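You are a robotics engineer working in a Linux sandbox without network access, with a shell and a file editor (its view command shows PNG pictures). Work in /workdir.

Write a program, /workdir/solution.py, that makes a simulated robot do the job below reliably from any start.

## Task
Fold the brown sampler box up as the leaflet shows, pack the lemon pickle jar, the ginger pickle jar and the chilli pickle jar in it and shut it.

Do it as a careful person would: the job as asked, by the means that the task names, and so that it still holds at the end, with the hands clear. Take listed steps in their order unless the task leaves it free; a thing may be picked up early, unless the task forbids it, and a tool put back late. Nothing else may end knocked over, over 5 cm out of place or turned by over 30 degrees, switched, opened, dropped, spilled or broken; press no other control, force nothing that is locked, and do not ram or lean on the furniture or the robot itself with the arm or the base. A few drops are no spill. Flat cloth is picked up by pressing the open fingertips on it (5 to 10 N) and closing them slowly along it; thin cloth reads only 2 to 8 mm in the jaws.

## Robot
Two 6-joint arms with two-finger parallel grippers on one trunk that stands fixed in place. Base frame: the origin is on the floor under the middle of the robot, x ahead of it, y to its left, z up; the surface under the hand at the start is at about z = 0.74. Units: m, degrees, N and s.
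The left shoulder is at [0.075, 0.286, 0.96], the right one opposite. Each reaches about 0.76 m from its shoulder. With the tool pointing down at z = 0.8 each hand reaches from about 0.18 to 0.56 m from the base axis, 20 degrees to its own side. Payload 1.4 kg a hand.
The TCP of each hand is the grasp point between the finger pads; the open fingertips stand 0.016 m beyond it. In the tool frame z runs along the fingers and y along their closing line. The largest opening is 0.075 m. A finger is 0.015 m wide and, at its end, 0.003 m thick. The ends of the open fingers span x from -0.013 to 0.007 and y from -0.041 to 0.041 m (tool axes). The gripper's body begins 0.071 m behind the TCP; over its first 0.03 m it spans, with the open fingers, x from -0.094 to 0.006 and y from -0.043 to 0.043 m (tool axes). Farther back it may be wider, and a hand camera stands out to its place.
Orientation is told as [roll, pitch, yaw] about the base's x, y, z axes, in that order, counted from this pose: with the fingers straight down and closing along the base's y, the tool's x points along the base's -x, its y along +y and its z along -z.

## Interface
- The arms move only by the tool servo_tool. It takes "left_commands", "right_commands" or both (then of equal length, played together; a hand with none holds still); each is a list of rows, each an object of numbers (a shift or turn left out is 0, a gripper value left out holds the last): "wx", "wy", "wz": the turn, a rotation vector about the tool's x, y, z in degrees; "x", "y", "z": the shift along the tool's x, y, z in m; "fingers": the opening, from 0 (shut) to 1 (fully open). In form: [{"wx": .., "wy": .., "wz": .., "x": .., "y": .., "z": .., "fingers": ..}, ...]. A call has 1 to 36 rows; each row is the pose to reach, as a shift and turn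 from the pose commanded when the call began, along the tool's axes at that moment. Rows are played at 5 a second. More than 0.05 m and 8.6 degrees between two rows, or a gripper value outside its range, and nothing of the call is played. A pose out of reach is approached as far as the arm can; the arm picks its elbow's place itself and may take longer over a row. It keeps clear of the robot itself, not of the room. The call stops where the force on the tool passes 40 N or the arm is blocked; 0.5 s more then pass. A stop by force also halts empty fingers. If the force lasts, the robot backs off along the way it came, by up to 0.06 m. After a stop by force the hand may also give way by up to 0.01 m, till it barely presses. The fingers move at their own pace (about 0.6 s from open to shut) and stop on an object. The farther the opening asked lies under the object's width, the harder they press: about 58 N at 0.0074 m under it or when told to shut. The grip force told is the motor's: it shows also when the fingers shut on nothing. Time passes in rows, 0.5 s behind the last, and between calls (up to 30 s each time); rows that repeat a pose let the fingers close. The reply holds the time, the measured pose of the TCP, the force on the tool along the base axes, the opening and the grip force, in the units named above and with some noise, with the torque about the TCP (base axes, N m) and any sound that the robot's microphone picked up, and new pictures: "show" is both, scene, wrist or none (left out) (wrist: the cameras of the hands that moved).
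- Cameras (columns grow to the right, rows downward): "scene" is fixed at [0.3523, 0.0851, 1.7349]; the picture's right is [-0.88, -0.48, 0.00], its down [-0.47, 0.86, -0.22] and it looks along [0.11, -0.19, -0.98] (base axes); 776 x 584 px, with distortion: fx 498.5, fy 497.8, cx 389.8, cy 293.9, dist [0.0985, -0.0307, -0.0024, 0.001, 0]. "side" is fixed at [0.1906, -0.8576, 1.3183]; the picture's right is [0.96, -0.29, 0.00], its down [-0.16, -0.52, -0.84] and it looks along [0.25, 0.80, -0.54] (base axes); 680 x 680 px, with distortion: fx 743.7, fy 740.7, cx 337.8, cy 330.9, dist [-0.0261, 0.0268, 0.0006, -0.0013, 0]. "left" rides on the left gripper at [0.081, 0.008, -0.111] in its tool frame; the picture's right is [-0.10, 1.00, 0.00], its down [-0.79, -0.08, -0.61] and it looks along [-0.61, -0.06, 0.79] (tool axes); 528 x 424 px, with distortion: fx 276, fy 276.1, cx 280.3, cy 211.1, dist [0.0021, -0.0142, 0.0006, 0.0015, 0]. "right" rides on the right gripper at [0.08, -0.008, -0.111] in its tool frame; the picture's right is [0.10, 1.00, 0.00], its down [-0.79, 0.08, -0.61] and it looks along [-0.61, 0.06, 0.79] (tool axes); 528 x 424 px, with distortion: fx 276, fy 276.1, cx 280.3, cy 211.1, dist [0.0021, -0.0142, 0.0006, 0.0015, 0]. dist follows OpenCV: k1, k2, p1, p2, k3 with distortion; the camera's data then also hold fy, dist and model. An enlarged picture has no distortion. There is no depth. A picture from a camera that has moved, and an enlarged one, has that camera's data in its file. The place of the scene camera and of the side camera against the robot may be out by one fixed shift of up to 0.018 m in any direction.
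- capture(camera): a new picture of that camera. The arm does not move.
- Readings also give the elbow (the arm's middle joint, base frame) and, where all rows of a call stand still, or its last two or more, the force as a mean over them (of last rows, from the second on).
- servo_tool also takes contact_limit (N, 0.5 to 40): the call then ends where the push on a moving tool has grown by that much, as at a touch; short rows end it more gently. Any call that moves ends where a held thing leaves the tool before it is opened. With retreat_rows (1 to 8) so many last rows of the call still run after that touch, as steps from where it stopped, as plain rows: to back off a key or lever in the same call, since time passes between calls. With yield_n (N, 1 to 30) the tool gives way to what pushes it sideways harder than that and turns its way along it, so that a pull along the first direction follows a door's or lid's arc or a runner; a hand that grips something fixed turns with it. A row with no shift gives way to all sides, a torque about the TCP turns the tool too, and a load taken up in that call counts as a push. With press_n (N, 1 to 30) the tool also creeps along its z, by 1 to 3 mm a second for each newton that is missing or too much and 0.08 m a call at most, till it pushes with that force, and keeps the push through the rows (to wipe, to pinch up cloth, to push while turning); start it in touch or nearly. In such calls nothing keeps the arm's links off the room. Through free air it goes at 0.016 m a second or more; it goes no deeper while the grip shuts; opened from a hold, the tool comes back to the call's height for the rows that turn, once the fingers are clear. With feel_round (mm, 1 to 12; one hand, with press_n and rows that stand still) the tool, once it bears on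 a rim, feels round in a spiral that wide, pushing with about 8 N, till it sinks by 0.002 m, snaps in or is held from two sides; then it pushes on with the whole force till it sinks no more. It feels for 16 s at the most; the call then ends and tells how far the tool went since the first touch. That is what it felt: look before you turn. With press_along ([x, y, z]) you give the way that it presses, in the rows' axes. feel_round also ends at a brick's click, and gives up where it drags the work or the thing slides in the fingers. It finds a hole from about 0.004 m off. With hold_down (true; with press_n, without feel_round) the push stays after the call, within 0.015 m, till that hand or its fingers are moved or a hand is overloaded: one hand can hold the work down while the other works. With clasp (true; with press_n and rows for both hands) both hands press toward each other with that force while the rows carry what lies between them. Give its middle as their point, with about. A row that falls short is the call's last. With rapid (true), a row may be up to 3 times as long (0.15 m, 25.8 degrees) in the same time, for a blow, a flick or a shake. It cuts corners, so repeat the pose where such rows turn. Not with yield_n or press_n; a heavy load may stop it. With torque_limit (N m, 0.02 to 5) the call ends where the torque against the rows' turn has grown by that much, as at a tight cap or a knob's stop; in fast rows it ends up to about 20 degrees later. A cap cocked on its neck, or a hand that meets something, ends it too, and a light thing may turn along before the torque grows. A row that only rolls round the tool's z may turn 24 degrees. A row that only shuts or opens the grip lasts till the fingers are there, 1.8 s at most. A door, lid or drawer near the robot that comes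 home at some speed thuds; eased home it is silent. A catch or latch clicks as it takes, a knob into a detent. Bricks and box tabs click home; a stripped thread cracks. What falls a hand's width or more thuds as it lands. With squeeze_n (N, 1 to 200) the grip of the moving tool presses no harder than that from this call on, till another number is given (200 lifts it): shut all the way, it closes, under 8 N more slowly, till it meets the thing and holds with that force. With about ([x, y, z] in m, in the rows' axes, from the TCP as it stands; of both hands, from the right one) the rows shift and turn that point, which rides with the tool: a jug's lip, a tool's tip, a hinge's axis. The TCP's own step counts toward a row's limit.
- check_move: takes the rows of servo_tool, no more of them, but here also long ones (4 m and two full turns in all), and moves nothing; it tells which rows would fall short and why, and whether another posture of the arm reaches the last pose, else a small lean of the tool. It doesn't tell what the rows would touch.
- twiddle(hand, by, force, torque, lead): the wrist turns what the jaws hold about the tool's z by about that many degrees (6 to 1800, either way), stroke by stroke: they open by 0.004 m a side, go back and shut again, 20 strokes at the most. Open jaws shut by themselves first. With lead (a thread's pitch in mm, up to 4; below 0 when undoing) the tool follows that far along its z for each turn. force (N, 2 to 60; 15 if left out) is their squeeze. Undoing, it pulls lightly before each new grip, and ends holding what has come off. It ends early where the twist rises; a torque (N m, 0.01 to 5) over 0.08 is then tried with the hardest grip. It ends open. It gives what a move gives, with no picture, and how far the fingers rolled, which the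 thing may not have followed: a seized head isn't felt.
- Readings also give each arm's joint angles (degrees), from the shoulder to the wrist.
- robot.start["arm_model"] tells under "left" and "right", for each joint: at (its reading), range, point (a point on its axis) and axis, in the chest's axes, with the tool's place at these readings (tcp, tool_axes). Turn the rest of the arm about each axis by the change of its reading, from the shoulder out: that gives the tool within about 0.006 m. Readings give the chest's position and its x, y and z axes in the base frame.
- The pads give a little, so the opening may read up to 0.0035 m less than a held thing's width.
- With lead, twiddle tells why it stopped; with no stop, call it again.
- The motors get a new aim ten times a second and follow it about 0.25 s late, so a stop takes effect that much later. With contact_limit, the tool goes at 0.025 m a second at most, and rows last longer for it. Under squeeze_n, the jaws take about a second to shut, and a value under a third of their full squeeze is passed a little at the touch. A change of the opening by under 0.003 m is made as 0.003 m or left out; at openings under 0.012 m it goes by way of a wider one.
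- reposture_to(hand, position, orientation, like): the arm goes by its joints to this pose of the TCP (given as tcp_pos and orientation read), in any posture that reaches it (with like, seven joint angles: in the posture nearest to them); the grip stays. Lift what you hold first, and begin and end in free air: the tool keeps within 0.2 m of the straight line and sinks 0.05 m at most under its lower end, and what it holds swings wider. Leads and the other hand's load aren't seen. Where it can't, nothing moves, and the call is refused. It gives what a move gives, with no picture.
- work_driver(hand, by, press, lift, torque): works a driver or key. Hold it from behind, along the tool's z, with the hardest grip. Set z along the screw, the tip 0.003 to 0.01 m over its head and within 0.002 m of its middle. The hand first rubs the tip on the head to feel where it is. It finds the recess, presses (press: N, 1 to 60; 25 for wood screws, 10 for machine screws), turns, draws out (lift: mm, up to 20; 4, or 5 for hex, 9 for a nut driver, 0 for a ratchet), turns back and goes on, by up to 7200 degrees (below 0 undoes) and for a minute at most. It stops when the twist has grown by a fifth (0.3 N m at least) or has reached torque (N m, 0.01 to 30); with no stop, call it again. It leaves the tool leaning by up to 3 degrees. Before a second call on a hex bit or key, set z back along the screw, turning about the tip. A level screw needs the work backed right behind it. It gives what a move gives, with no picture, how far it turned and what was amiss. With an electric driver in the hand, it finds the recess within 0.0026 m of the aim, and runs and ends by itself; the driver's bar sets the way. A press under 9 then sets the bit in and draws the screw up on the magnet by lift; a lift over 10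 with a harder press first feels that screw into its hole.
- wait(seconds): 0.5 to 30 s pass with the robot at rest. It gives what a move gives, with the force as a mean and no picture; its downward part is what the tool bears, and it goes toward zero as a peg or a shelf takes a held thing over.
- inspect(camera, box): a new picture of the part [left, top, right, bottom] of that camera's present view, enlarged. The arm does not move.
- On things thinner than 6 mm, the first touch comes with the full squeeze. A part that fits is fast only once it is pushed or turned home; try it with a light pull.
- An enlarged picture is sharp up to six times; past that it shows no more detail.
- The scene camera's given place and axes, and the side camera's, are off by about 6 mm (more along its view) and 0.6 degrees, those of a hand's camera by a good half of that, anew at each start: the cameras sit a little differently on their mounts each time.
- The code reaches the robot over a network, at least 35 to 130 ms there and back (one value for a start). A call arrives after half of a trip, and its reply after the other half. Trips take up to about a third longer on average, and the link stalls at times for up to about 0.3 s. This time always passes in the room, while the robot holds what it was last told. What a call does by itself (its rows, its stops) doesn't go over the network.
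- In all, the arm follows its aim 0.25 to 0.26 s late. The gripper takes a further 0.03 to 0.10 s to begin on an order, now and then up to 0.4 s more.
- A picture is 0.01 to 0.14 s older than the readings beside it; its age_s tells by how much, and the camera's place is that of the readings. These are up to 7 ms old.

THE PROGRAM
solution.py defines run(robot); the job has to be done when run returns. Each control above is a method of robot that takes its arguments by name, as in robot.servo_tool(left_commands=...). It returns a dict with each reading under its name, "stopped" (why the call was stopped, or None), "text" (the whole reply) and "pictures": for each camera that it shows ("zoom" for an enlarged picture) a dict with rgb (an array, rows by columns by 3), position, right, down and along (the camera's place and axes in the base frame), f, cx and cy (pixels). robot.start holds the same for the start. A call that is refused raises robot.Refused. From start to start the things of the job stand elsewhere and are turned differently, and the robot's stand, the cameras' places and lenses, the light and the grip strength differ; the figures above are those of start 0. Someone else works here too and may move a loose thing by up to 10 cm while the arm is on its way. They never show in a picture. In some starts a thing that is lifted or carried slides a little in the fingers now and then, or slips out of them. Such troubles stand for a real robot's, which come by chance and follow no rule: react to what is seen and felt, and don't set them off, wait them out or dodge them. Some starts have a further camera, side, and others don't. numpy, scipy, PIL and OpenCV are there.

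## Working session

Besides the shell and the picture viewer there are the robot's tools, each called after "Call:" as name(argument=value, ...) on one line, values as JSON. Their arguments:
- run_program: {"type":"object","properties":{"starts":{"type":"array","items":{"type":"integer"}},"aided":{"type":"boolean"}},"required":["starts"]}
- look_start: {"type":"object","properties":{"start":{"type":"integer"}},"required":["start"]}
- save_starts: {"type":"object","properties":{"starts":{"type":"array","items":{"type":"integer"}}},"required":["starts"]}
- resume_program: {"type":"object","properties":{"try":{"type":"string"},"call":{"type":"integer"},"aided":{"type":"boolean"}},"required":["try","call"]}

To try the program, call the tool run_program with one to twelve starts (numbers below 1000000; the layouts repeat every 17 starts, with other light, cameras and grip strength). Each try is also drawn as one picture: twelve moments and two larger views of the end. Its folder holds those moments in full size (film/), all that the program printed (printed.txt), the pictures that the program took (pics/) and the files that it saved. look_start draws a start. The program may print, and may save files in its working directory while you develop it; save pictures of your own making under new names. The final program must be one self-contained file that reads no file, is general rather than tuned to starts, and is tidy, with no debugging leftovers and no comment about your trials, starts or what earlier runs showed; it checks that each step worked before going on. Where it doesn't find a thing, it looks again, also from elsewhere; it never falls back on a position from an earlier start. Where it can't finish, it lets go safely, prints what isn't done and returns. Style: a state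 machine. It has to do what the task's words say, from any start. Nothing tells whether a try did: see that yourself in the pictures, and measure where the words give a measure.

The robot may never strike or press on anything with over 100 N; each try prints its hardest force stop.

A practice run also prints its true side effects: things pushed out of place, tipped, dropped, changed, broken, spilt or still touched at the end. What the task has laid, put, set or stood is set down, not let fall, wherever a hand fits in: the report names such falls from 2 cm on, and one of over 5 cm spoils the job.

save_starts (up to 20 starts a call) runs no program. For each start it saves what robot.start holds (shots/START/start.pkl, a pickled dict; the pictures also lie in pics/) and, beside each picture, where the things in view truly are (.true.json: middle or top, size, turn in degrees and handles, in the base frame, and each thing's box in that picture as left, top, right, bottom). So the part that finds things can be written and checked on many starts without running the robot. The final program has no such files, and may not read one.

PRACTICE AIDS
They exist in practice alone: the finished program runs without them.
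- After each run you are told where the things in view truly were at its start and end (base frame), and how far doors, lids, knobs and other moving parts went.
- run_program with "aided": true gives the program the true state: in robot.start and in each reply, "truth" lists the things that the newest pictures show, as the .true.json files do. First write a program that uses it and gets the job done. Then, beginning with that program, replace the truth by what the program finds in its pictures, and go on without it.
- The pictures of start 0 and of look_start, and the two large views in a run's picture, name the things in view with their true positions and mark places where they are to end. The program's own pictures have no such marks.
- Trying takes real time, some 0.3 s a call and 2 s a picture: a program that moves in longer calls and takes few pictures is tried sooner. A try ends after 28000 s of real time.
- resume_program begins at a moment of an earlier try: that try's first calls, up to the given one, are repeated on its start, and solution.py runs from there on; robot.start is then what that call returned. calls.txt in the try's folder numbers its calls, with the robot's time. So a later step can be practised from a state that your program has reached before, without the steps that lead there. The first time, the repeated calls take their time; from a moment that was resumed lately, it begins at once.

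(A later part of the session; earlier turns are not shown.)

```bash
cd /workdir; cat src/m0_geo.py src/m1_box.py
```

```text
"""Folds the sampler box in the leaflet's order, packs the three jars and shuts the lid.

Lengths are metres in the base frame and millimetres in the box frame (u towards the front
wall, v towards the near side wall, z up from the table). Angles are degrees unless noted.
"""
import collections
import itertools
import math
import re

import cv2
import numpy as np
from scipy.spatial import cKDTree
from scipy.spatial.transform import Rotation

HANDS = ('left', 'right')
UP = np.array([0.0, 0.0, 1.0])
ALONG = np.array([0.0, 1.0, 0.0])
DOWN = np.diag([-1.0, 1.0, -1.0])
TABLE = 0.74
TIP = 0.016
RAD = math.pi / 180


# ---------------------------------------------------------------- geometry

def unit(v):
    v = np.asarray(v, float)
    return v / np.linalg.norm(v, axis=-1, keepdims=True)


def cs(angle):
    return math.cos(angle * RAD), math.sin(angle * RAD)


def turn(vector):
    """Rotation matrix of a rotation vector in radians."""
    return cv2.Rodrigues(np.array(vector, float))[0]


def rot(axis, angle):
    return turn(unit(axis) * angle * RAD)


def rotvec(R):
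    return Rotation.from_matrix(R).as_rotvec()


def frame(z, x):
    """Tool axes with the fingers along z and the camera towards x."""
    z = unit(z)
    x = unit(np.asarray(x, float) - z * (z @ x))
    return np.stack([x, np.cross(z, x), z], 1)


def facing(azimuth, pitch=0):
    """Tool pointing down, camera behind it, fingers pitched forward towards the azimuth."""
    return rot(UP, azimuth) @ rot([0, 1, 0], -pitch) @ DOWN


def steps(a, b, d=8):
    return list(np.linspace(a, b, int(math.ceil(abs(b - a) / d)) + 1))[1:]


def skew(v):
    return np.array([[0, -v[2], v[1]], [v[2], 0, -v[0]], [-v[1], v[0], 0]])


def bearing(v):
    return math.degrees(math.atan2(v[1], v[0]))


# A pose of the point midway between the fingertips, with the opening in mm and the force
# that the hand is to exert at a point (at the fingertips unless given).
Aim = collections.namedtuple('Aim', 'tip R opening force at', defaults=(None,) * 5)


class Frame:
    """Axes at a point of the room, in which places are told in millimetres."""

    def __init__(self, origin, axes):
        self.origin, self.axes = np.asarray(origin, float), np.asarray(axes, float)

    def point(self, p):
        return self.origin + np.asarray(p, float) @ self.axes.T / 1000

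    def local(self, X):
        return (X - self.origin) @ self.axes * 1000

    def aim(self, tip, fingers, camera, opening=None, force=None, at=None):
        return Aim(self.point(tip), frame(self.axes @ fingers, self.axes @ camera), opening,
                   None if force is None else self.axes @ force, None if at is None else self.point(at))

    def crease(self, point, outward, camera):
        return Crease(self.point(point), self.axes @ np.array([outward, camera, UP], float).T)


def way(angle):
    """Direction of a panel that is folded up by this angle, in the axes of its crease."""
    c, s = cs(angle)
    return np.array([c, 0, s])


class Crease(Frame):
    """Axes at a crease: outward, along it towards the hand's camera, and towards the inside face."""

    def jaws(self, tip, angle, opening, pitch=0, force=None, at=None):
        """The jaws parallel to a panel at this angle, pitched over towards the camera."""
        c, s = cs(pitch)
        return self.aim(tip, -way(angle) * c - ALONG * s, ALONG, opening, force, at)

    def astride(self, angle, opening, radius, pitch=0, force=None):
        return self.jaws(way(angle) * radius, angle, opening, pitch, force)

    def finger(self, tip, angle, gap, opening=None, pitch=0, force=None):
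        """The same, told by the tip of the finger on the inside (gap > 0) or on the outside (gap < 0)."""
        opening = abs(gap) if opening is None else opening
        return self.jaws(tip + way(angle - 90) * gap / 2, angle, opening, pitch, force, tip)


def lying(x, y, heading):
    """The frame of the box when it lies at this place."""
    return Frame([x, y, TABLE], rot(UP, heading))


class Chain:
    """Forward and inverse kinematics of one arm, from the robot's own arm model."""
    JOINTS = [0, 1, 3, 4, 5, 6]

    def __init__(self, model, chest):
        self.zero = np.array(model['at'])[self.JOINTS] * RAD
        self.limits = np.array(model['range'])[self.JOINTS] * RAD
        self.points = np.array(model['point'])[self.JOINTS] + chest
        self.axes = unit(np.array(model['axis'])[self.JOINTS])
        self.skews = np.array([skew(axis) for axis in self.axes])
        u, _, v = np.linalg.svd(np.array(model['tool_axes']).T)
        self.tool = u @ v
        self.tip = np.array(model['tcp']) + chest + self.tool[:, 2] * TIP

    def forward(self, q):
        """Fingertips, tool axes and each joint's point and axis; q may be a stack of postures."""
        d = (q - self.zero)[..., None, None]
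        turns = np.eye(3) + np.sin(d) * self.skews + (1 - np.cos(d)) * (self.skews @ self.skews)
        R, t, points, axes = np.eye(3) + 0 * d[..., 0, :, :], 0, [], []
        for i in range(6):
            points.append(R @ self.points[i] + t)
            axes.append(R @ self.axes[i])
            R = R @ turns[..., i, :, :]
            t = points[-1] - R @ self.points[i]
        return R @ self.tip + t, R @ self.tool, np.stack(points, -2), np.stack(axes, -2)

    def jacobian(self, q):
        tip, R, points, axes = self.forward(q)
        return tip, R, np.vstack([np.cross(axes, tip - points).T, axes.T])

    def inverse(self, tip, R, q=None):
        """Joint angles for a pose and their least distance to a limit (negative: not reachable)."""
        if q is None:
            azimuth = bearing(tip - R[:, 2] * 0.17 - self.points[0]) * RAD * np.sign(self.axes[0][2])
            for roll in (0, -1.3, 1.3):
                found = self.inverse(tip, R, [azimuth, 0.6, 1.7, 0.5, 1.57, roll])
                if found[1] > -20:
                    break
            return found
        q = np.array(q, float)
        for _ in range(25):
            reached, axes, J = self.jacobian(q)
            error = np.r_[tip - reached, 0.2 * rotvec(R @ axes.T)]
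            if np.linalg.norm(error) < 1e-4:
                break
            J[3:] *= 0.2
            dq = np.linalg.solve(J.T @ J + 1e-4 * np.eye(6), J.T @ error)
            q += dq * min(1, 0.4 / np.abs(dq).max())
            q[2] = max(q[2], 0.01)
        q = (q + math.pi) % (2 * math.pi) - math.pi
        margin = np.minimum(q - self.limits[:, 0], self.limits[:, 1] - q).min() / RAD
        return q, margin if np.linalg.norm(error) < 1e-3 else -99

# ---------------------------------------------------------------- the carton

def mirrored(half):
    return half + [(u, -v) for u, v in reversed(half)]


def blank():
    """Panels of the flat blank: name -> (parent, point on the crease, way outward, outline)."""
    panels = {
        'base': (None, (0, 0), (1, 0), mirrored([(86.5, 81.5), (-86.5, 81.5)])),
        'front': ('base', (86.5, 0), (1, 0), mirrored([(135.6, 81.5), (86.5, 81.5)])),
        'top': ('front', (135.6, 0), (1, 0), mirrored([(142.5, 79), (135.6, 79)])),
        'inner': ('top', (142.5, 0), (1, 0), mirrored([(189, 28), (192.6, 30), (192.6, 60), (189, 62), (189, 78), (142.5, 78)])),
        'back': ('base', (-86.5, 0), (-1, 0), mirrored([(-86.5, 81.5), (-135.4, 81.5)])),
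        'lid': ('back', (-135.4, 0), (-1, 0), mirrored([(-135.4, 77), (-298.4, 77)])),
        'flap': ('lid', (-298.4, 0), (-1, 0), mirrored([(-298.4, 71), (-338, 61)])),
    }
    for s, side in SIDES.items():
        def out(points):
            return [(u, s * v) for u, v in points]
        panels[side + ' wall'] = ('base', (0, s * 81.5), (0, s), out([(83.2, 81.5), (83.2, 131), (-83.2, 131), (-83.2, 81.5)]))
        panels[side + ' front ear'] = (side + ' wall', (83.2, 0), (1, 0), out([(83.2, 84), (141, 84), (141, 120), (119, 130), (83.2, 130)]))
        panels[side + ' back ear'] = (side + ' wall', (-83.2, 0), (-1, 0), out([(-83.2, 84), (-140, 84), (-140, 120), (-119, 130), (-83.2, 130)]))
        panels[side + ' wing'] = ('lid', (0, s * 77), (0, s), out([(-140.4, 77), (-144.4, 89), (-153.4, 99), (-166.4, 108), (-184.4, 117), (-276, 117), (-291, 77)]))
    return panels


SIDES = {1: 'near', -1: 'far'}
PANELS = blank()
NAMES = list(PANELS)
SLOTS = [[(75, s * 26.5), (80.7, s * 26.5), (80.7, s * 63.3), (75, s * 63.3)] for s in SIDES]
HALF = 1.5


def unfold(angles):
    """Rotation and shift of each panel, from the flat blank's mid plane to the box frame."""
    Rs, ts = [np.eye(3)], [np.array([0, 0, HALF])]
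    for name, angle in zip(NAMES[1:], angles):
        parent, point, (ou, ov), _ = PANELS[name]
        i, point, Q = NAMES.index(parent), np.array([*point, 0.0]), turn([ov * angle, -ou * angle, 0])
        ts.append(ts[i] + Rs[i] @ (point - Q @ point))
        Rs.append(Rs[i] @ Q)
    return np.array(Rs), np.array(ts)


class Outline:
    """Points along all cuts and creases of the blank, and a map that names the panel at a flat point."""
    ORIGIN = np.array([350, 140])

    def __init__(self, spacing=5.0):
        self.map = np.full((560, 1120), -1, np.int16)
        for i, name in enumerate(NAMES):
            cv2.fillPoly(self.map, [self.cell(PANELS[name][3])], i)
        cv2.fillPoly(self.map, [self.cell(slot) for slot in SLOTS], -1)
        rows = []
        for i, corners in [(i, PANELS[name][3]) for i, name in enumerate(NAMES)] + [(0, slot) for slot in SLOTS]:
            corners = np.array(corners, float)
            for a, b in zip(corners, np.roll(corners, -1, 0)):
                n = int(np.linalg.norm(b - a) / spacing)
                out = unit([b[1] - a[1], a[0] - b[0]]) if n else None
                for k in range(n):
                    p = a + (b - a) * (k + 0.5) / n
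                    out = out if self.panel_at(p - out * 1.5) == i else -out
                    j = self.panel_at(p + out)
                    joined = j >= 0 and PANELS[name][0] == NAMES[j]
                    if joined or j < 0 or PANELS[NAMES[j]][0] != name:
                        rows.append([i, j if joined else -1, *p, 0, *out, 0])
        rows = np.array(rows)
        self.panel, self.parent = rows[:, 0].astype(int), rows[:, 1].astype(int)
        self.point, self.out = rows[:, 2:5], rows[:, 5:8]
        grid = np.stack(np.meshgrid(np.arange(-340, 200, 7.0), np.arange(-133, 134, 7.0), 0), -1).reshape(-1, 3)
        self.cloud = np.vstack([grid[self.panel_at(grid) >= 0], self.point])
        self.cloud_panel = np.r_[self.panel_at(grid)[self.panel_at(grid) >= 0], self.panel]

    def cell(self, p):
        return np.round((np.clip(np.array(p)[..., :2], (-349, -139), (209, 139)) + self.ORIGIN) * 2).astype(np.int32)

    def panel_at(self, p):
        ij = self.cell(p)
        return self.map[ij[..., 1], ij[..., 0]]

    def surface(self, angles):
        """Points all over the card, in the box frame."""
        Rs, ts = unfold(angles)
        return np.einsum('nij,nj->ni', Rs[self.cloud_panel], self.cloud) + ts[self.cloud_panel]

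    def depths(self, Rs, ts, eye, targets):
        """Where the rays from the eye to the targets meet each panel (1: at the target; inf: not at all)."""
        found = []
        for i, (R, t) in enumerate(zip(Rs, ts)):
            e, d = (eye - t) @ R, (targets - eye) @ R
            k = -e[2] / np.where(np.abs(d[:, 2]) < 1e-9, 1e-9, d[:, 2])
            found.append(np.where((k > 0) & (self.panel_at(e + d * k[:, None]) == i), k, np.inf))
        return np.array(found)

    def visible(self, angles, eye):
        """The edges seen from the eye: panel, flat point, way along, way out, and whether card lies behind."""
        Rs, ts = unfold(angles)
        R, n = Rs[self.panel], np.arange(len(self.panel))
        X = np.einsum('nij,nj->ni', R, self.point) + ts[self.panel]
        out, normal, ray = np.einsum('nij,nj->ni', R, self.out), R[:, :, 2], unit(eye - X)
        along = np.cross(normal, out)
        across = unit(np.cross(along, ray))
        across *= np.sign((across * out).sum(1) + 1e-9)[:, None]
        seen_from, crease = (normal * ray).sum(1), self.parent >= 0
        other = Rs[self.parent][:, :, 2]
        contour = crease & (seen_from * (other * ray).sum(1) < 0)
        X += np.where(contour[:, None], across, normal * np.sign(seen_from)[:, None]) * HALF
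        ok = ~crease | contour | ((normal * other).sum(1) < 0.8)
        reach = np.linalg.norm(eye - X, axis=1)
        for shift in (-2.5, 2.5):
            k = self.depths(Rs, ts, eye, X + across * shift)
            k[self.panel, n] = np.inf
            k[self.parent[crease], n[crease]] = np.inf
            ok &= (1 - k.min(0)) * reach < 3
        k = self.depths(Rs, ts, eye, X + across * 5)
        backed = np.isfinite(k).any(0) | (crease & ~contour)
        flat = np.einsum('nji,nj->ni', R, X - ts[self.panel])
        return self.panel[ok], flat[ok], along[ok], across[ok], backed[ok]
```

```bash
cd /workdir; cat src/m2_see.py
```

```text
# ---------------------------------------------------------------- seeing

LIDS = {'lemon': (0.22, 1.3), 'ginger': (0.59, 0.82), 'chilli': (1.05, 0.18)}


class Picture:
    """An undistorted picture with its camera data and the colour features that tell card from the rest."""

    def __init__(self, data):
        rgb = data['rgb']
        self.f, self.centre = data['f'], np.array([data['cx'], data['cy']])
        if 'dist' in data:
            K = np.array([[self.f, 0, data['cx']], [0, data.get('fy', self.f), data['cy']], [0, 0, 1]])
            plain = K.copy()
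            plain[1, 1] = self.f
            rgb = cv2.undistort(np.maximum(rgb, 1), K, np.array(data['dist'], float), None, plain)
        self.rgb = rgb
        self.position = np.array(data['position'], float)
        u, _, v = np.linalg.svd(np.stack([data['right'], data['down'], data['along']], 1))
        self.axes = u @ v
        r, g, b = np.log(cv2.GaussianBlur(rgb.astype(np.float32), (0, 0), 0.7) + 6).transpose(2, 0, 1)
        self.warmth, self.redness, self.light = g - b + 0.3 * (r - g), r - g, (r + g) / 2
        self.hidden = cv2.dilate((rgb.max(2) == 0).astype(np.float32), np.ones((5, 5)))

    def pixels(self, X):
        return X[..., :2] / np.maximum(X[..., 2:], 1e-3) * self.f + self.centre

    def hide(self, corners, margin):
        """Leaves out the part of the picture that a convex body covers; its corners are in the camera's axes."""
        a, b = corners[corners[:, 2] > 0.02][:, None], corners[corners[:, 2] <= 0.02][None]
        if len(a):
            cut = a + (b - a) * (a[..., 2:] - 0.02) / (a[..., 2:] - b[..., 2:])
            uv = self.pixels(np.vstack([a[:, 0], cut.reshape(-1, 3)]))
            hull = cv2.convexHull(np.round(np.clip(uv, -9000, 9000)).astype(np.int32))
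            cv2.fillConvexPoly(self.hidden, hull, 1)
            cv2.polylines(self.hidden, [hull], True, 1, 2 * margin + 1)

    def hide_balls(self, centres, radii):
        for X, r in zip(centres, radii):
            if X[2] > r:
                size = r * self.f * np.linalg.norm(X) / X[2] ** 2
                cv2.circle(self.hidden, tuple(np.round(self.pixels(X)).astype(int).tolist()), int(size) + 1, 1, -1)

    def lid_colour(self, jar):
        """How like the colour of this jar's lid each pixel is."""
        redness, yellowness = LIDS[jar]
        away = np.hypot(self.redness - redness, self.warmth - 0.3 * self.redness - yellowness)
        like = ramp(away, 0.5, 0.3) * ramp(self.light, 3.3, 3.7)
        brightest = cv2.dilate(self.light * (like > 0.5), np.ones((31, 31)))
        return (like * ramp(self.light - brightest, -0.65, -0.45)).astype(np.float32)

    def sample(self, layer, uv, outside=0):
        uv = uv.astype(np.float32)
        return cv2.remap(layer, uv[..., 0], uv[..., 1], cv2.INTER_LINEAR, None, cv2.BORDER_CONSTANT, outside)

    def cuts(self, uv, normal, reach):
        """Warmth, light and cover along the normals through these points."""
        grid = uv[:, None] + np.arange(-reach - 4, reach + 5)[None, :, None] * normal[:, None]
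        along = (normal[:, ::-1] * [1, -1])[:, None]
        warmth, light = (np.mean([self.sample(layer, grid + k * along) for k in (-3, -1.5, 0, 1.5, 3)], 0)
                         for layer in (self.warmth, self.light))
        return warmth, light, np.maximum(self.sample(self.hidden, grid + 2 * along, 1), self.sample(self.hidden, grid - 2 * along, 1))


def at(cut, k):
    return cut[:, 4 + k:cut.shape[1] - 4 + k]


def drop(cut):
    return (at(cut, -1) + at(cut, -2) - at(cut, 1) - at(cut, 2)) / 2


def ramp(x, low, high):
    return np.clip((x - low) / (high - low), 0, 1)


def thinned(strength):
    peak = cv2.dilate(strength.astype(np.float32), np.ones((1, 5)))
    return strength ** 4 / np.maximum(peak, 1e-3) ** 3 / np.maximum(peak, 1) / 2


def card_edges(picture, uv, normal, tags, reach):
    """How much each offset along the normals looks like an edge of card, and which points are in sight."""
    warmth, light, hidden = picture.cuts(uv, normal, reach)
    inside = warmth[:, :reach + 2][hidden[:, :reach + 2] < 0.1]
    warmth = warmth - (np.percentile(inside, 65) if len(inside) else 0)
    card = ramp(np.abs(at(warmth, -3) + at(warmth, -4)) / 2, 0.2, 0.11)
    rim = np.maximum(drop(warmth) - 0.03, 0) / 0.1 + ramp(drop(light), 0.15, 0.6) * 0.6
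    rim *= 0.3 + 0.7 * np.maximum(ramp(np.minimum(at(warmth, 3), at(warmth, 4)), -0.06, -0.14), ramp(at(light, -3) - at(light, 3), 0.5, 0.8))
    shade = np.abs(drop(light) - (at(light, -4) - at(light, -2) + at(light, 2) - at(light, 4)) * 0.4)
    seen = np.maximum(at(hidden, -3), at(hidden, 3)) < 0.1
    return thinned(np.where(tags[:, 1:], np.maximum(shade - 0.03, 0) / 0.15, rim) * card * seen), seen[:, reach]


def align(edges, A, start, scatter, weight):
    """The whitened state z that best lays the points on their edges, when they move by A @ z pixels."""
    reach = edges.shape[1] // 2
    t, rows = np.arange(-reach, reach + 1), np.arange(len(A))
    Z = np.vstack([start, start + np.random.default_rng(0).normal(size=(1500, len(start))) * scatter])

    def blurred(table, sigma):
        return table @ np.exp(-0.5 * ((t[:, None] - t[None]) / sigma) ** 2)

    def look_up(table, Z):
        k = np.clip((Z - start) @ A.T + reach, 0, 2 * reach - 1e-3)
        i = k.astype(int)
        return table[rows, i] * (1 - k + i) + table[rows, i + 1] * (k - i)

    def cost(mass, Z):
        return 0.5 * (Z ** 2).sum(1) - 2 * np.log(1 + np.minimum(look_up(mass, Z), 1.5) / 0.25) @ weight

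    sigmas = [s for s in (7, 5, 3.5, 2.5) if s < reach / 3] + [1.8, 1.3, 1.3]
    for keep, sigma in zip([40, 40, 20, 20, 10, 10, 10], sigmas):
        mass, moment = blurred(edges, sigma), blurred(edges * t, sigma)
        Z = Z[np.argsort(cost(mass, Z))[:keep if scatter else 1]]
        for _ in range(3):
            m = look_up(mass, Z)
            w = 4 * weight * m / (m + 0.25) / sigma ** 2
            target = look_up(moment, Z) / (m + 1e-6) + A @ start
            H = (A.T * w[:, None]) @ A + np.eye(len(start))
            Z = np.linalg.solve(H, ((w * target) @ A)[..., None])[..., 0]
    best = np.argmin(cost(mass, Z))
    return Z[best], H[best], np.minimum(look_up(mass, Z)[best] * 1.5, 1)


def fit_outline(picture, x0, P, outline, score, guess=None):
    """Updates the state (x0, P) so that a model's outline lies on the picture's edges.

    outline(x) gives a function from the state to points in the camera's axes, the ways along and
    across the edge at each point, their weights and their tags; score rates offsets across the edges."""
    values, vectors = np.linalg.eigh(P)
    L = vectors[:, values > 1e-13] * np.sqrt(values[values > 1e-13])
    z = np.zeros(L.shape[1]) if guess is None else np.linalg.lstsq(L, guess - x0, rcond=None)[0]
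    for limit, scatter in ((48, 1.0), (20, 0.3), (7, 0.0)):
        x = x0 + L @ z
        points, along, across, weight, tags = outline(x)
        X = points(x)
        uv = picture.pixels(X)
        keep = (X[:, 2] > 0.03) & (uv > 0).all(1) & (uv < picture.rgb.shape[1::-1]).all(1)
        if keep.sum() < 12:
            return None
        uv, tags = uv[keep], tags[keep]
        along, across = (picture.pixels(X + d / 1000)[keep] - uv for d in (along, across))
        normal = unit(along)[:, ::-1] * [1, -1]
        normal *= np.sign((normal * across).sum(1) + 1e-9)[:, None]
        moved = np.array([picture.pixels(points(x + d)[keep]) - uv for d in np.eye(len(x)) * 1e-5])
        A = (moved * normal).sum(2).T / 1e-5 @ L
        reach = int(np.clip(3 * np.percentile(np.linalg.norm(A, axis=1), 95) + 4, 7, limit))
        edges, seen = score(picture, uv, normal, tags, reach)
        weight = weight[keep] * np.minimum(1, np.linalg.norm(along, axis=1) * 0.8)
        z, H, support = align(edges, A, z, scatter, weight)
    return dict(x=x0 + L @ z, P=L @ np.linalg.inv(H) @ L.T, surprise=z @ z,
                tags=tags[seen], support=support[seen], weight=weight[seen], uv=uv[seen])


def hand_pieces(opening):
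    """Corners of the two fingers and the body, in the tool's axes, from the point between the fingertips."""
    finger = np.array([(7, 0, 1), (-14, 0, 1), (7, 4, 1), (7, 25, -58), (7, 27, -78), (7, 0, -88), (-84, 0, -78), (-84, 14, -88)])
    finger = finger + [0, opening / 2, 0]
    body = np.array(list(itertools.product((-94, 14), (-60, 60), (-80, -200))))
    return finger / 1000, finger * [1, -1, 1] / 1000, body / 1000


def finger_outline():
    """Points on the outline of the open fingers as their own camera sees it, with the ways along and across."""
    corners = np.array([(5, 58, -51), (5, 51.6, -36), (5, 45.8, -21), (7, 40.5, 0),
                        (7, 39.2, 0), (-14.4, 39.2, -3), (-24.3, 39.2, -16), (-38.1, 39.2, -38)])
    ways = [(0, 1, 0)] * 3 + [(0, 0, 1)] + [(0, -1, 0)] * 3
    rows = np.array([(a + (b - a) * (k + 0.5) / n, unit(b - a), way)
                     for a, b, n, way in zip(corners, corners[1:], (5, 5, 7, 1, 0, 6, 6), ways) for k in range(n)])
    return np.vstack([rows, rows * [1, -1, 1]]).transpose(1, 0, 2)


def finger_edges(picture, uv, normal, tags, reach):
    light = picture.cuts(uv, normal, reach)[1]
    return thinned(np.maximum(-drop(light) - 0.05, 0) / 0.25 * ramp(at(light, -3), 4.5, 4.1)), np.ones(len(uv), bool)


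def fit_mount(picture, position, axes):
    """The camera's true place and axes on its hand, from where its picture shows the open fingers."""
    X, along, across = finger_outline()

    def outline(_):
        return (lambda x: (X / 1000 - position - x[:3]) @ turn(x[3:]) @ axes,
                along @ axes, across @ axes, np.full(len(X), 0.5), np.arange(len(X)))

    fit = fit_outline(picture, np.zeros(6), np.diag([0.003] * 3 + [0.3 * RAD] * 3) ** 2, outline, finger_edges)
    return position + fit['x'][:3], turn(fit['x'][3:]) @ axes, fit['support'].mean()


def box_outline(edges, place):
    """The outline function of the box, where place(x) gives its crease angles and its pose in the camera."""
    def outline(x):
        angles, R, t = place(x)
        panel, flat, along, across, backed = edges.visible(angles, -R.T @ t * 1000)

        def points(x):
            angles, R, t = place(x)
            Rs, ts = unfold(angles)
            return (np.einsum('nij,nj->ni', Rs[panel], flat) + ts[panel]) @ R.T / 1000 + t

        return points, along @ R.T, across @ R.T, np.where(backed, 0.08, 0.2), np.stack([panel, backed], 1)
    return outline


def table_grid(centre, half, cell, height):
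    """Points of a level square round the centre."""
    ticks = np.arange(-half, half + cell / 2, cell)
    return np.stack(np.meshgrid(centre[0] + ticks, centre[1] + ticks, height), -1)[:, :, 0]


def correlate(layer, template):
    return cv2.filter2D(layer.astype(np.float32), -1, template.astype(np.float32), borderType=cv2.BORDER_CONSTANT)


def spot_lid(picture, eye, jar, centre, half):
    """The middle of a jar's lid within a square of the table, or None. eye is the camera's frame."""
    grid = table_grid(centre, half, 0.002, TABLE + 0.0365)
    X = eye.local(grid) / 1000
    uv = picture.pixels(X)
    seen = (1 - picture.sample(picture.hidden, uv, 1)) * (X[..., 2] > 0.03)
    like = picture.sample(picture.lid_colour(jar), uv) * seen
    like = cv2.morphologyEx(like, cv2.MORPH_CLOSE, cv2.getStructuringElement(cv2.MORPH_ELLIPSE, (11, 11)))
    radius = np.hypot(*np.mgrid[-17:18, -17:18]) * 2
    disc, ring = ramp(radius, 23, 21), ramp(radius, 23, 25) * (radius < 34)
    score = (correlate(like, disc) - correlate(like, ring)) / np.maximum(correlate(seen, disc), 0.6 * disc.sum())
    best = np.unravel_index(np.argmax(score), score.shape)
    if score[best] < 0.5:
        return None
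    near = np.linalg.norm(grid - grid[best], axis=2) < 0.012
    weight = np.maximum(score - 0.93 * score[best], 0) * near
    return np.r_[np.tensordot(weight, grid, 2)[:2] / weight.sum(), TABLE]


def spot_box(picture, eye, surface, centre, headings):
    """The likeliest places and headings of a box with these surface points, by its brown shape in a picture."""
    cell = 0.005
    grid = table_grid(centre, 0.6, cell, TABLE)
    uv = picture.pixels(eye.local(grid) / 1000)
    seen = 1 - picture.sample(picture.hidden, uv, 1)
    warmth, redness, light = (picture.sample(layer, uv) for layer in (picture.warmth, picture.redness, picture.light))
    near = (seen > 0.5) & (np.linalg.norm(grid[..., :2] - centre[:2], axis=2) < 0.3)
    table, bright = np.percentile(warmth[near], 15), np.percentile(light[near], 60)
    card = ramp(warmth - table, 0.17, 0.27) * ramp(redness, 0.5, 0.4) * ramp(light - bright, -1.0, -0.7)
    found = []
    for heading in headings:
        X = lying(*centre[:2], heading).point(surface)
        X = eye.origin + (X - eye.origin) * (TABLE - eye.origin[2]) / (X[:, 2:] - eye.origin[2])
        ij = np.clip(np.round((X[:, :2] - centre[:2]) / cell).astype(int) + 80, 0, 160)
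        shape = np.zeros((161, 161), np.uint8)
        shape[ij[:, 1], ij[:, 0]] = 1
        shape = cv2.morphologyEx(shape, cv2.MORPH_CLOSE, np.ones((3, 3)))
        score = correlate((2 * card - 1) * seen, 2.0 * shape - cv2.dilate(shape, np.ones((11, 11)))) * (near | (seen <= 0.5))
        best = np.unravel_index(np.argmax(score), score.shape)
        found.append((score[best], *grid[best][:2], heading))
    return [place[1:] for place in sorted(found, reverse=True)[:4]]
```

```bash
cd /workdir; cat src/m3_rig.py
```

```text
# ---------------------------------------------------------------- where things are

class Trouble(Exception):
    """A step did not work."""


def require(condition, problem):
    if not condition:
        raise Trouble(problem)


def error_modes(chain, q):
    """How the fingertips' true pose departs from the read one, per standard deviation of each cause."""
    tip, R, points, axes = chain.forward(q)
    J = chain.jacobian(q)[2] * RAD
    shift, swing = np.vstack([np.eye(3), np.zeros((3, 3))]) / 1000, np.vstack([np.zeros((3, 3)), np.eye(3)]) * RAD
    load = np.cross(axes, tip - R[:, 2] * 0.12 - points)[:, 2] * 9.81
    base = swing - np.vstack([skew(tip - points[0]), np.zeros((3, 3))]) * RAD
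    return np.hstack([shift * 6.3, base * 0.65, J[:, 3:] * 1.9, shift @ frame(axes[5], axes[4]), swing @ R * 0.3,
                      J * load * [0.06, 0.06, 0.06, 0.8, 0.8, 0.8], shift * 1.5, swing * 0.35])


class Tracker:
    """A Kalman filter over the box's pose and creases and the errors of the arms and of the fixed camera."""
    SOURCE = {'scene': slice(20, 26), 'left': slice(26, 53), 'right': slice(53, 80)}

    def __init__(self):
        self.x = np.zeros(80)
        self.x[:3] = 0.4, -0.1, TABLE
        self.P = np.diag(np.r_[0.02, 0.02, 0.001, 0.002, 0.002, 0.06, np.full(14, 0.005), np.ones(60)] ** 2)
        self.posture = dict.fromkeys(HANDS, np.zeros(6))
        self.outline = Outline()

    @staticmethod
    def placed(x):
        return Frame(x[:3], turn([x[3], x[4], 0]) @ turn([0, 0, x[5]]))

    @property
    def box(self):
        return self.placed(self.x.copy())

    @property
    def heading(self):
        return self.x[5] / RAD

    def angle(self, name):
        return self.x[5 + NAMES.index(name)] / RAD

    def panel(self, name, **creases):
        """The frame in which a panel has its coordinates of the flat blank; creases may be given other angles."""
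        angles = [creases.get(crease, self.angle(crease)) * RAD for crease in NAMES[1:]]
        R, t = (part[NAMES.index(name)] for part in unfold(angles))
        return Frame(self.box.point(t), self.box.axes @ R)

    def surface(self):
        return self.outline.surface(self.x[6:20])

    def reset(self, i, value, spread):
        self.P[i], self.P[:, i] = 0, 0
        self.x[i], self.P[i, i] = value, spread ** 2

    def expect(self, name, angle, spread):
        self.reset(5 + NAMES.index(name), angle * RAD, spread * RAD)

    def put(self, x, y, heading, spread):
        for i, value, scale in ((0, x, 0.001), (1, y, 0.001), (5, heading * RAD, 0.25 * RAD)):
            self.reset(i, value, spread * scale)

    def loosen(self, spread, **creases):
        """Allows for the box having slid by about this many millimetres."""
        self.P[[0, 1, 5], [0, 1, 5]] += (spread * np.array([0.001, 0.001, 0.25 * RAD])) ** 2
        for name, angle in creases.items():
            self.P[5 + NAMES.index(name), 5 + NAMES.index(name)] += (angle * RAD) ** 2

    def kept(self, hand, q):
        """The share of the arm's local error at the last look that still holds in this posture."""
        return math.exp(-np.sum((q - self.posture[hand]) ** 2))

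    def error(self, hand, chain, q):
        return error_modes(chain, q) @ (self.x[self.SOURCE[hand]] * np.r_[np.ones(21), np.full(6, self.kept(hand, q))])

    def arrive(self, hand, q):
        local, kept = np.arange(self.SOURCE[hand].stop - 6, self.SOURCE[hand].stop), 0.9 * self.kept(hand, q)
        self.x[local] *= kept
        self.P[local] *= kept
        self.P[:, local] *= kept
        self.P[local, local] += 1 - kept ** 2
        self.posture[hand] = q

    def observe(self, view):
        """Updates the state from a view, if the box's edges are found in it; gives the fit or None."""
        bent = np.flatnonzero(np.abs(self.x[6:20]) > 0.1) + 6
        self.P[bent, bent] += (1.0 * RAD) ** 2
        M = np.zeros((26, 80))
        M[:20, :20], M[20:, self.SOURCE[view.camera]] = np.eye(20), view.modes

        def place(y):
            box, eye = self.placed(y), view.eye(y[20:])
            return y[6:20], eye.axes.T @ box.axes, eye.local(box.origin) / 1000

        y, S = M @ self.x, M @ self.P @ M.T
        fit = fit_outline(view.picture, y, S, box_outline(self.outline, place), card_edges)
        if fit is None or fit['weight'].sum() < 3 or np.average(fit['support'], weights=fit['weight']) < 0.5:
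            return None
        gain = np.linalg.solve(S + np.eye(26) * 1e-13, M @ self.P).T
        self.x = self.x + gain @ (fit['x'] - y)
        self.P = self.P + gain @ (fit['P'] - S) @ gain.T
        self.P = (self.P + self.P.T) / 2
        return fit

    def eye(self, view):
        return view.eye(view.modes @ self.x[self.SOURCE[view.camera]])


class View(collections.namedtuple('View', 'camera picture carrier mount modes')):
    """A picture with the read pose of what carries its camera, the mount on that, and the modes of its error."""

    def eye(self, error):
        R = turn(error[3:]) @ self.carrier.axes
        return Frame(self.carrier.origin + error[:3] + R @ self.mount[0], R @ self.mount[1])


# ---------------------------------------------------------------- the robot

CHEST = np.array([[-0.1, -0.43, 0.80], [0.15, 0.43, 0.89]])


def hand_balls(opening):
    """Balls that cover a hand, in the tool's axes from between the fingertips: x, y, z and radius."""
    finger = [(x, y + opening / 2, z, r) for x, y, z, r in (
        (2, 2, -5, 5), (-9, 2, -5, 5), (1, 4, -16, 6), (-17, 3, -16, 6), (0, 6, -29, 8), (-28, 4, -29, 7),
        (-3, 9, -45, 11), (-40, 5, -44, 9), (-6, 12, -65, 15), (-56, 6, -61, 11), (-74, 6, -77, 12))]
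    finger += [(-15, 26, -100, 24), (-72, 22, -100, 22)]
    middle = [(-35, 0, -110, 28), (0, 0, -135, 36), (0, 0, -175, 45), (50, 0, -140, 12), (90, 0, -138, 20)]
    return np.array(finger + [(x, -y, z, r) for x, y, z, r in finger] + middle) / 1000


class Arm:
    """One arm: its kinematics, its camera's mount, its last readings and the pose last commanded."""
    STIFFNESS = np.array([250, 400, 350, 11, 12, 10.0])

    def __init__(self, name, start, tracker):
        self.name, self.tracker = name, tracker
        self.chain = Chain(start['arm_model'][name], np.array(start['chest position']))
        self.read(start)
        self.command, self.opening = self.reading, self.width
        picture, (tip, R) = Picture(start['pictures'][name]), self.reading
        self.nominal = R.T @ (picture.position - tip), R.T @ picture.axes
        self.mount = fit_mount(picture, *self.nominal)

    def read(self, reply):
        def value(key):
            return np.array(reply[f'{self.name}_{key}'])
        R = Rotation.from_euler('xyz', value('orientation'), degrees=True).as_matrix() @ DOWN
        self.reading = value('tcp_pos') + R[:, 2] * TIP, R
        self.q = value('joint angles')[Chain.JOINTS] * RAD
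        self.width, self.grip, self.force = float(value('width')) * 1000, float(value('grip_force')), value('ft_force')

    @property
    def pose(self):
        """Where the fingertips truly are."""
        return self.true_pose(self.q, *self.reading)

    def true_pose(self, q, tip, R):
        error = self.tracker.error(self.name, self.chain, q)
        return Aim(tip + error[:3], turn(error[3:]) @ R)

    def radial(self, point):
        return bearing(point - self.chain.points[0])

    def solve(self, aim, q=None):
        """Posture and margin to the limits for an aim, and the pose to command so that the soft joints give its force."""
        q = self.chain.inverse(aim.tip, aim.R, q)[0]
        error = self.tracker.error(self.name, self.chain, q)
        tip, R = aim.tip - error[:3], turn(-error[3:]) @ aim.R
        q, margin = self.chain.inverse(tip, R, q)
        if aim.force is not None:
            free_tip, free_R, J = self.chain.jacobian(q)
            lever = np.zeros(3) if aim.at is None else aim.at - aim.tip
            bent_tip, bent_R = self.chain.forward(q + J.T @ np.r_[aim.force, np.cross(lever, aim.force)] / self.STIFFNESS)[:2]
            tip, R = tip + bent_tip - free_tip, bent_R @ free_R.T @ R
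        return q, margin, (tip, R)

    def balls(self, Q, opening):
        """Centres and radii of balls that cover the hand and the arm, for a stack of postures."""
        tip, R, points, _ = self.chain.forward(Q)
        hand, k = hand_balls(opening), np.linspace(0, 1, 5)[:, None]
        links = [points[:, None, a] * (1 - k) + points[:, None, a + 1] * k for a in (2, 3)]
        centres = np.concatenate([tip[:, None] + hand[:, :3] @ R.transpose(0, 2, 1)] + links, 1)
        return centres, np.r_[hand[:, 3], np.full(5, 0.05), np.full(5, 0.045)]


class Rig:
    """Moves the arms through aims and takes pictures."""

    def __init__(self, robot, tracker):
        self.robot, self.tracker, self.heard = robot, tracker, ''
        self.arms = {name: Arm(name, robot.start, tracker) for name in HANDS}
        self.scene = {key: value for key, value in robot.start['pictures']['scene'].items() if key != 'rgb'}
        self.scene_size = robot.start['pictures']['scene']['rgb'].shape[1::-1]

    def rows(self, ways, pace):
        """Evenly spaced commands for each hand, with the hands' aims kept in step."""
        rows = {name: [] for name in ways}
        last = {name: (self.arms[name].command, self.arms[name].q) for name in ways}
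        for i in range(max(map(len, ways.values()))):
            legs = {}
            for name, aims in ways.items():
                aim, (begin, q) = aims[min(i, len(aims) - 1)], last[name]
                if aim.tip is not None:
                    q, margin, end = self.arms[name].solve(aim, q)
                    require(margin > -3, 'a pose is out of reach')
                    last[name] = end, q
                end = last[name][0]
                legs[name] = begin, end[0] - begin[0], rotvec(begin[1].T @ end[1]), aim.opening
            n = math.ceil(max(max(np.linalg.norm(d) / 0.04, np.linalg.norm(w) / (8.4 * RAD), 0.01) for _, d, w, _ in legs.values()) / pace)
            for name, ((tip, R), d, w, opening) in legs.items():
                rows[name] += [(tip + d * k / n, R @ turn(w * k / n), opening) for k in range(1, n + 1)]
        return rows

    def move(self, ways, pace=1.0, holding=False, **options):
        """Plays the aims of one hand or both. Unless a hand is holding a jar, card that leaves the jaws ends nothing."""
        rows = self.rows(ways, pace)
        while any(rows.values()):
            commands = {}
            for name, poses in rows.items():
                tip0, R0 = self.arms[name].command
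                commands[name + '_commands'] = [
                    dict(zip(('x', 'y', 'z', 'wx', 'wy', 'wz'), np.r_[R0.T @ (tip - tip0 - (R - R0)[:, 2] * TIP), rotvec(R0.T @ R) / RAD].tolist()),
                         **({} if opening is None else {'fingers': float(np.clip(opening / 75, 0, 1))}))
                    for tip, R, opening in poses[:36]]
            reply = self.take(self.robot.servo_tool(**commands, **options))
            row = re.search(r'stopped in row (\d+)', reply['text'])
            done, short = int(row.group(1)) if row else 36, reply['stopped'] or 'out of reach' in reply['text']
            for name, poses in rows.items():
                arm, played = self.arms[name], poses[:done]
                arm.command = arm.reading if short else played[-1][:2]
                arm.opening = next((row[2] for row in reversed(played) if row[2] is not None), arm.opening)
            if short:
                require('held thing left' in reply['text'] and not holding, reply['stopped'] or 'a pose is out of reach')
                rows = {name: self.bridge(self.arms[name].command, poses[min(done, len(poses) - 1):]) for name, poses in rows.items()}
            else:
                rows = {name: poses[36:] for name, poses in rows.items()}

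    @staticmethod
    def bridge(begin, poses):
        """The remaining commands, led into from where a stop left the hand."""
        (tip, R), (end_tip, end_R, opening) = begin, poses[0]
        return [(tip + (end_tip - tip) * k, R @ turn(rotvec(R.T @ end_R) * k), opening) for k in (1 / 3, 2 / 3)] + poses

    def take(self, reply):
        for arm in self.arms.values():
            arm.read(reply)
        self.heard += reply['text']
        return reply

    def wait(self, seconds):
        self.take(self.robot.wait(seconds=seconds))

    def view(self, camera, centre=None, half=0.3):
        """A new view, with the robot masked out; the fixed camera's may be enlarged round a point."""
        if centre is None or camera in HANDS:
            picture = Picture(self.robot.capture(camera=camera)['pictures'][camera])
        else:
            X = np.array([self.scene[key] for key in ('right', 'down', 'along')]) @ (centre - self.scene['position'])
            uv, reach = X[:2] / X[2] * self.scene['f'] + [self.scene['cx'], self.scene['cy']], half * self.scene['f'] / X[2]
            window = np.r_[np.maximum(uv - reach, 0), np.minimum(uv + reach, self.scene_size)].astype(int).tolist()
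            picture = Picture(self.robot.inspect(camera=camera, box=window)['pictures']['zoom'])
        if camera in HANDS:
            arm = self.arms[camera]
            if arm.width > 74 and arm.mount[2] < 0.9:
                arm.mount = max(arm.mount, fit_mount(picture, *arm.nominal), key=lambda mount: mount[2])
            self.tracker.arrive(camera, arm.q)
            R = picture.axes @ arm.nominal[1].T
            view = View(camera, picture, Frame(picture.position - R @ arm.nominal[0], R), arm.mount, error_modes(arm.chain, arm.q))
            for piece in hand_pieces(arm.width):
                picture.hide((piece - arm.mount[0]) @ arm.mount[1], 1)
        else:
            view = View(camera, picture, Frame(picture.position, picture.axes), (np.zeros(3), np.eye(3)),
                        np.diag([0.008] * 3 + [0.6 * RAD] * 3))
        eye = self.tracker.eye(view)
        picture.hide(eye.local(np.array(list(itertools.product(*CHEST.T)))) / 1000, 3)
        for name, arm in self.arms.items():
            if name != camera:
                centres, radii = arm.balls(arm.q[None], arm.width)
                picture.hide_balls(eye.local(centres[0]) / 1000, radii + 0.012)
        return view


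class Planner:
    """Finds ways for an arm that keep clear of the room, the box, the jars and the other arm."""

    def __init__(self, rig, hand, jars, opening, load=0):
        self.arm, self.opening, self.load, self.jars = rig.arms[hand], opening, load, np.reshape(list(jars), (-1, 3))
        other = rig.arms[HANDS[1 - HANDS.index(hand)]]
        centres, radii = other.balls(other.q[None], other.width)
        self.other = centres[0, radii > 0.0105], radii[radii > 0.0105] + 0.012
        self.card = cKDTree(rig.tracker.box.point(rig.tracker.surface()))

    def gaps(self, Q):
        """For each posture, the least gap to each kind of obstacle."""
        C, r = self.arm.balls(Q, self.opening)
        if self.load:
            tip, R = self.arm.chain.forward(Q)[:2]
            C, r = np.concatenate([C, (tip - R[:, :, 2] * 0.01)[:, None]], 1), np.r_[r, self.load]
        x, y, z = C.transpose(2, 0, 1)
        jar = np.hypot(np.maximum(np.linalg.norm(C[..., None, :2] - self.jars[:, :2], axis=-1) - 0.022, 0),
                       np.maximum(z - TABLE - 0.04, 0)[..., None]).min(2, initial=1)
        gaps = dict(table=z - TABLE, wall=(0.77 - x - y) * 0.71, jar=jar,
                    leaflet=np.maximum((0.71 + z - TABLE - x + y) * 0.58, (x + y - 0.6) * 0.71),
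                    chest=np.linalg.norm(C - np.clip(C, *CHEST), axis=-1),
                    card=np.minimum(self.card.query(C, distance_upper_bound=0.09)[0], 0.09) - HALF / 1000,
                    arm=(np.linalg.norm(C[:, :, None] - self.other[0], axis=-1) - self.other[1]).min(2))
        return {kind: (gap - r).min(1) for kind, gap in gaps.items()}

    def rate(self, aims, ignore=()):
        """The least gap in millimetres along these aims, or less than any gap where one is out of reach."""
        Q, q = [], None
        for aim in aims:
            q, margin, _ = self.arm.solve(aim, q)
            if margin < 1 or q[2] < 14 * RAD:
                return -1000
            Q.append(q)
        return min(gap.min() for kind, gap in self.gaps(np.array(Q)).items() if kind not in ignore) * 1000

    def route(self, goal):
        """Postures from the present one to the goal, and how badly they cut into the wanted gaps."""
        chain, rng = self.arm.chain, np.random.default_rng(0)
        ends = np.array([self.arm.q, goal])
        end_tips, end_gaps = chain.forward(ends)[0], self.gaps(ends)

        def dense(vias, degrees):
            knots = [ends[0], *vias, ends[1]]
            return np.vstack([np.linspace(a, b, int(np.abs(b - a).max() / (degrees * RAD)) + 2)[1:] for a, b in zip(knots, knots[1:])])

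        def cost(vias):
            Q = dense(vias, 2.5)
            travelled = np.linalg.norm(chain.forward(Q)[0][:, None] - end_tips, axis=2)
            short = sum(np.maximum(np.minimum(0.03, (end_gaps[kind] + 0.25 * travelled).min(1)) - 0.003 - gap, 0).sum()
                        for kind, gap in self.gaps(Q).items())
            return short * 3000 + len(Q), short

        low, high = np.maximum(chain.limits[:, 0] + 0.05, [-3, -3, 0.3, -3, 0.25, -3]), chain.limits[:, 1] - [0.05, 0.05, 0.1, 0.05, 0.25, 0.05]
        vias, best = [], cost([])
        for k in range(500 if best[1] > 0 else 0):
            fresh = k < 100 or not len(vias)
            around = np.linspace(*ends, 5)[1:4] if fresh else vias
            trial = around + rng.normal(size=(3, 6)) * (0.08 if fresh else rng.choice([0.03, 0.12]))
            trial = np.clip(trial + rng.normal(size=6) * (0.35 if fresh else 0.04), low, high)
            if (result := cost(trial)) < best:
                vias, best = trial, result
            if k > 160 and best[1] < 0.001:
                break
        return dense(vias, 6), best[1]
```

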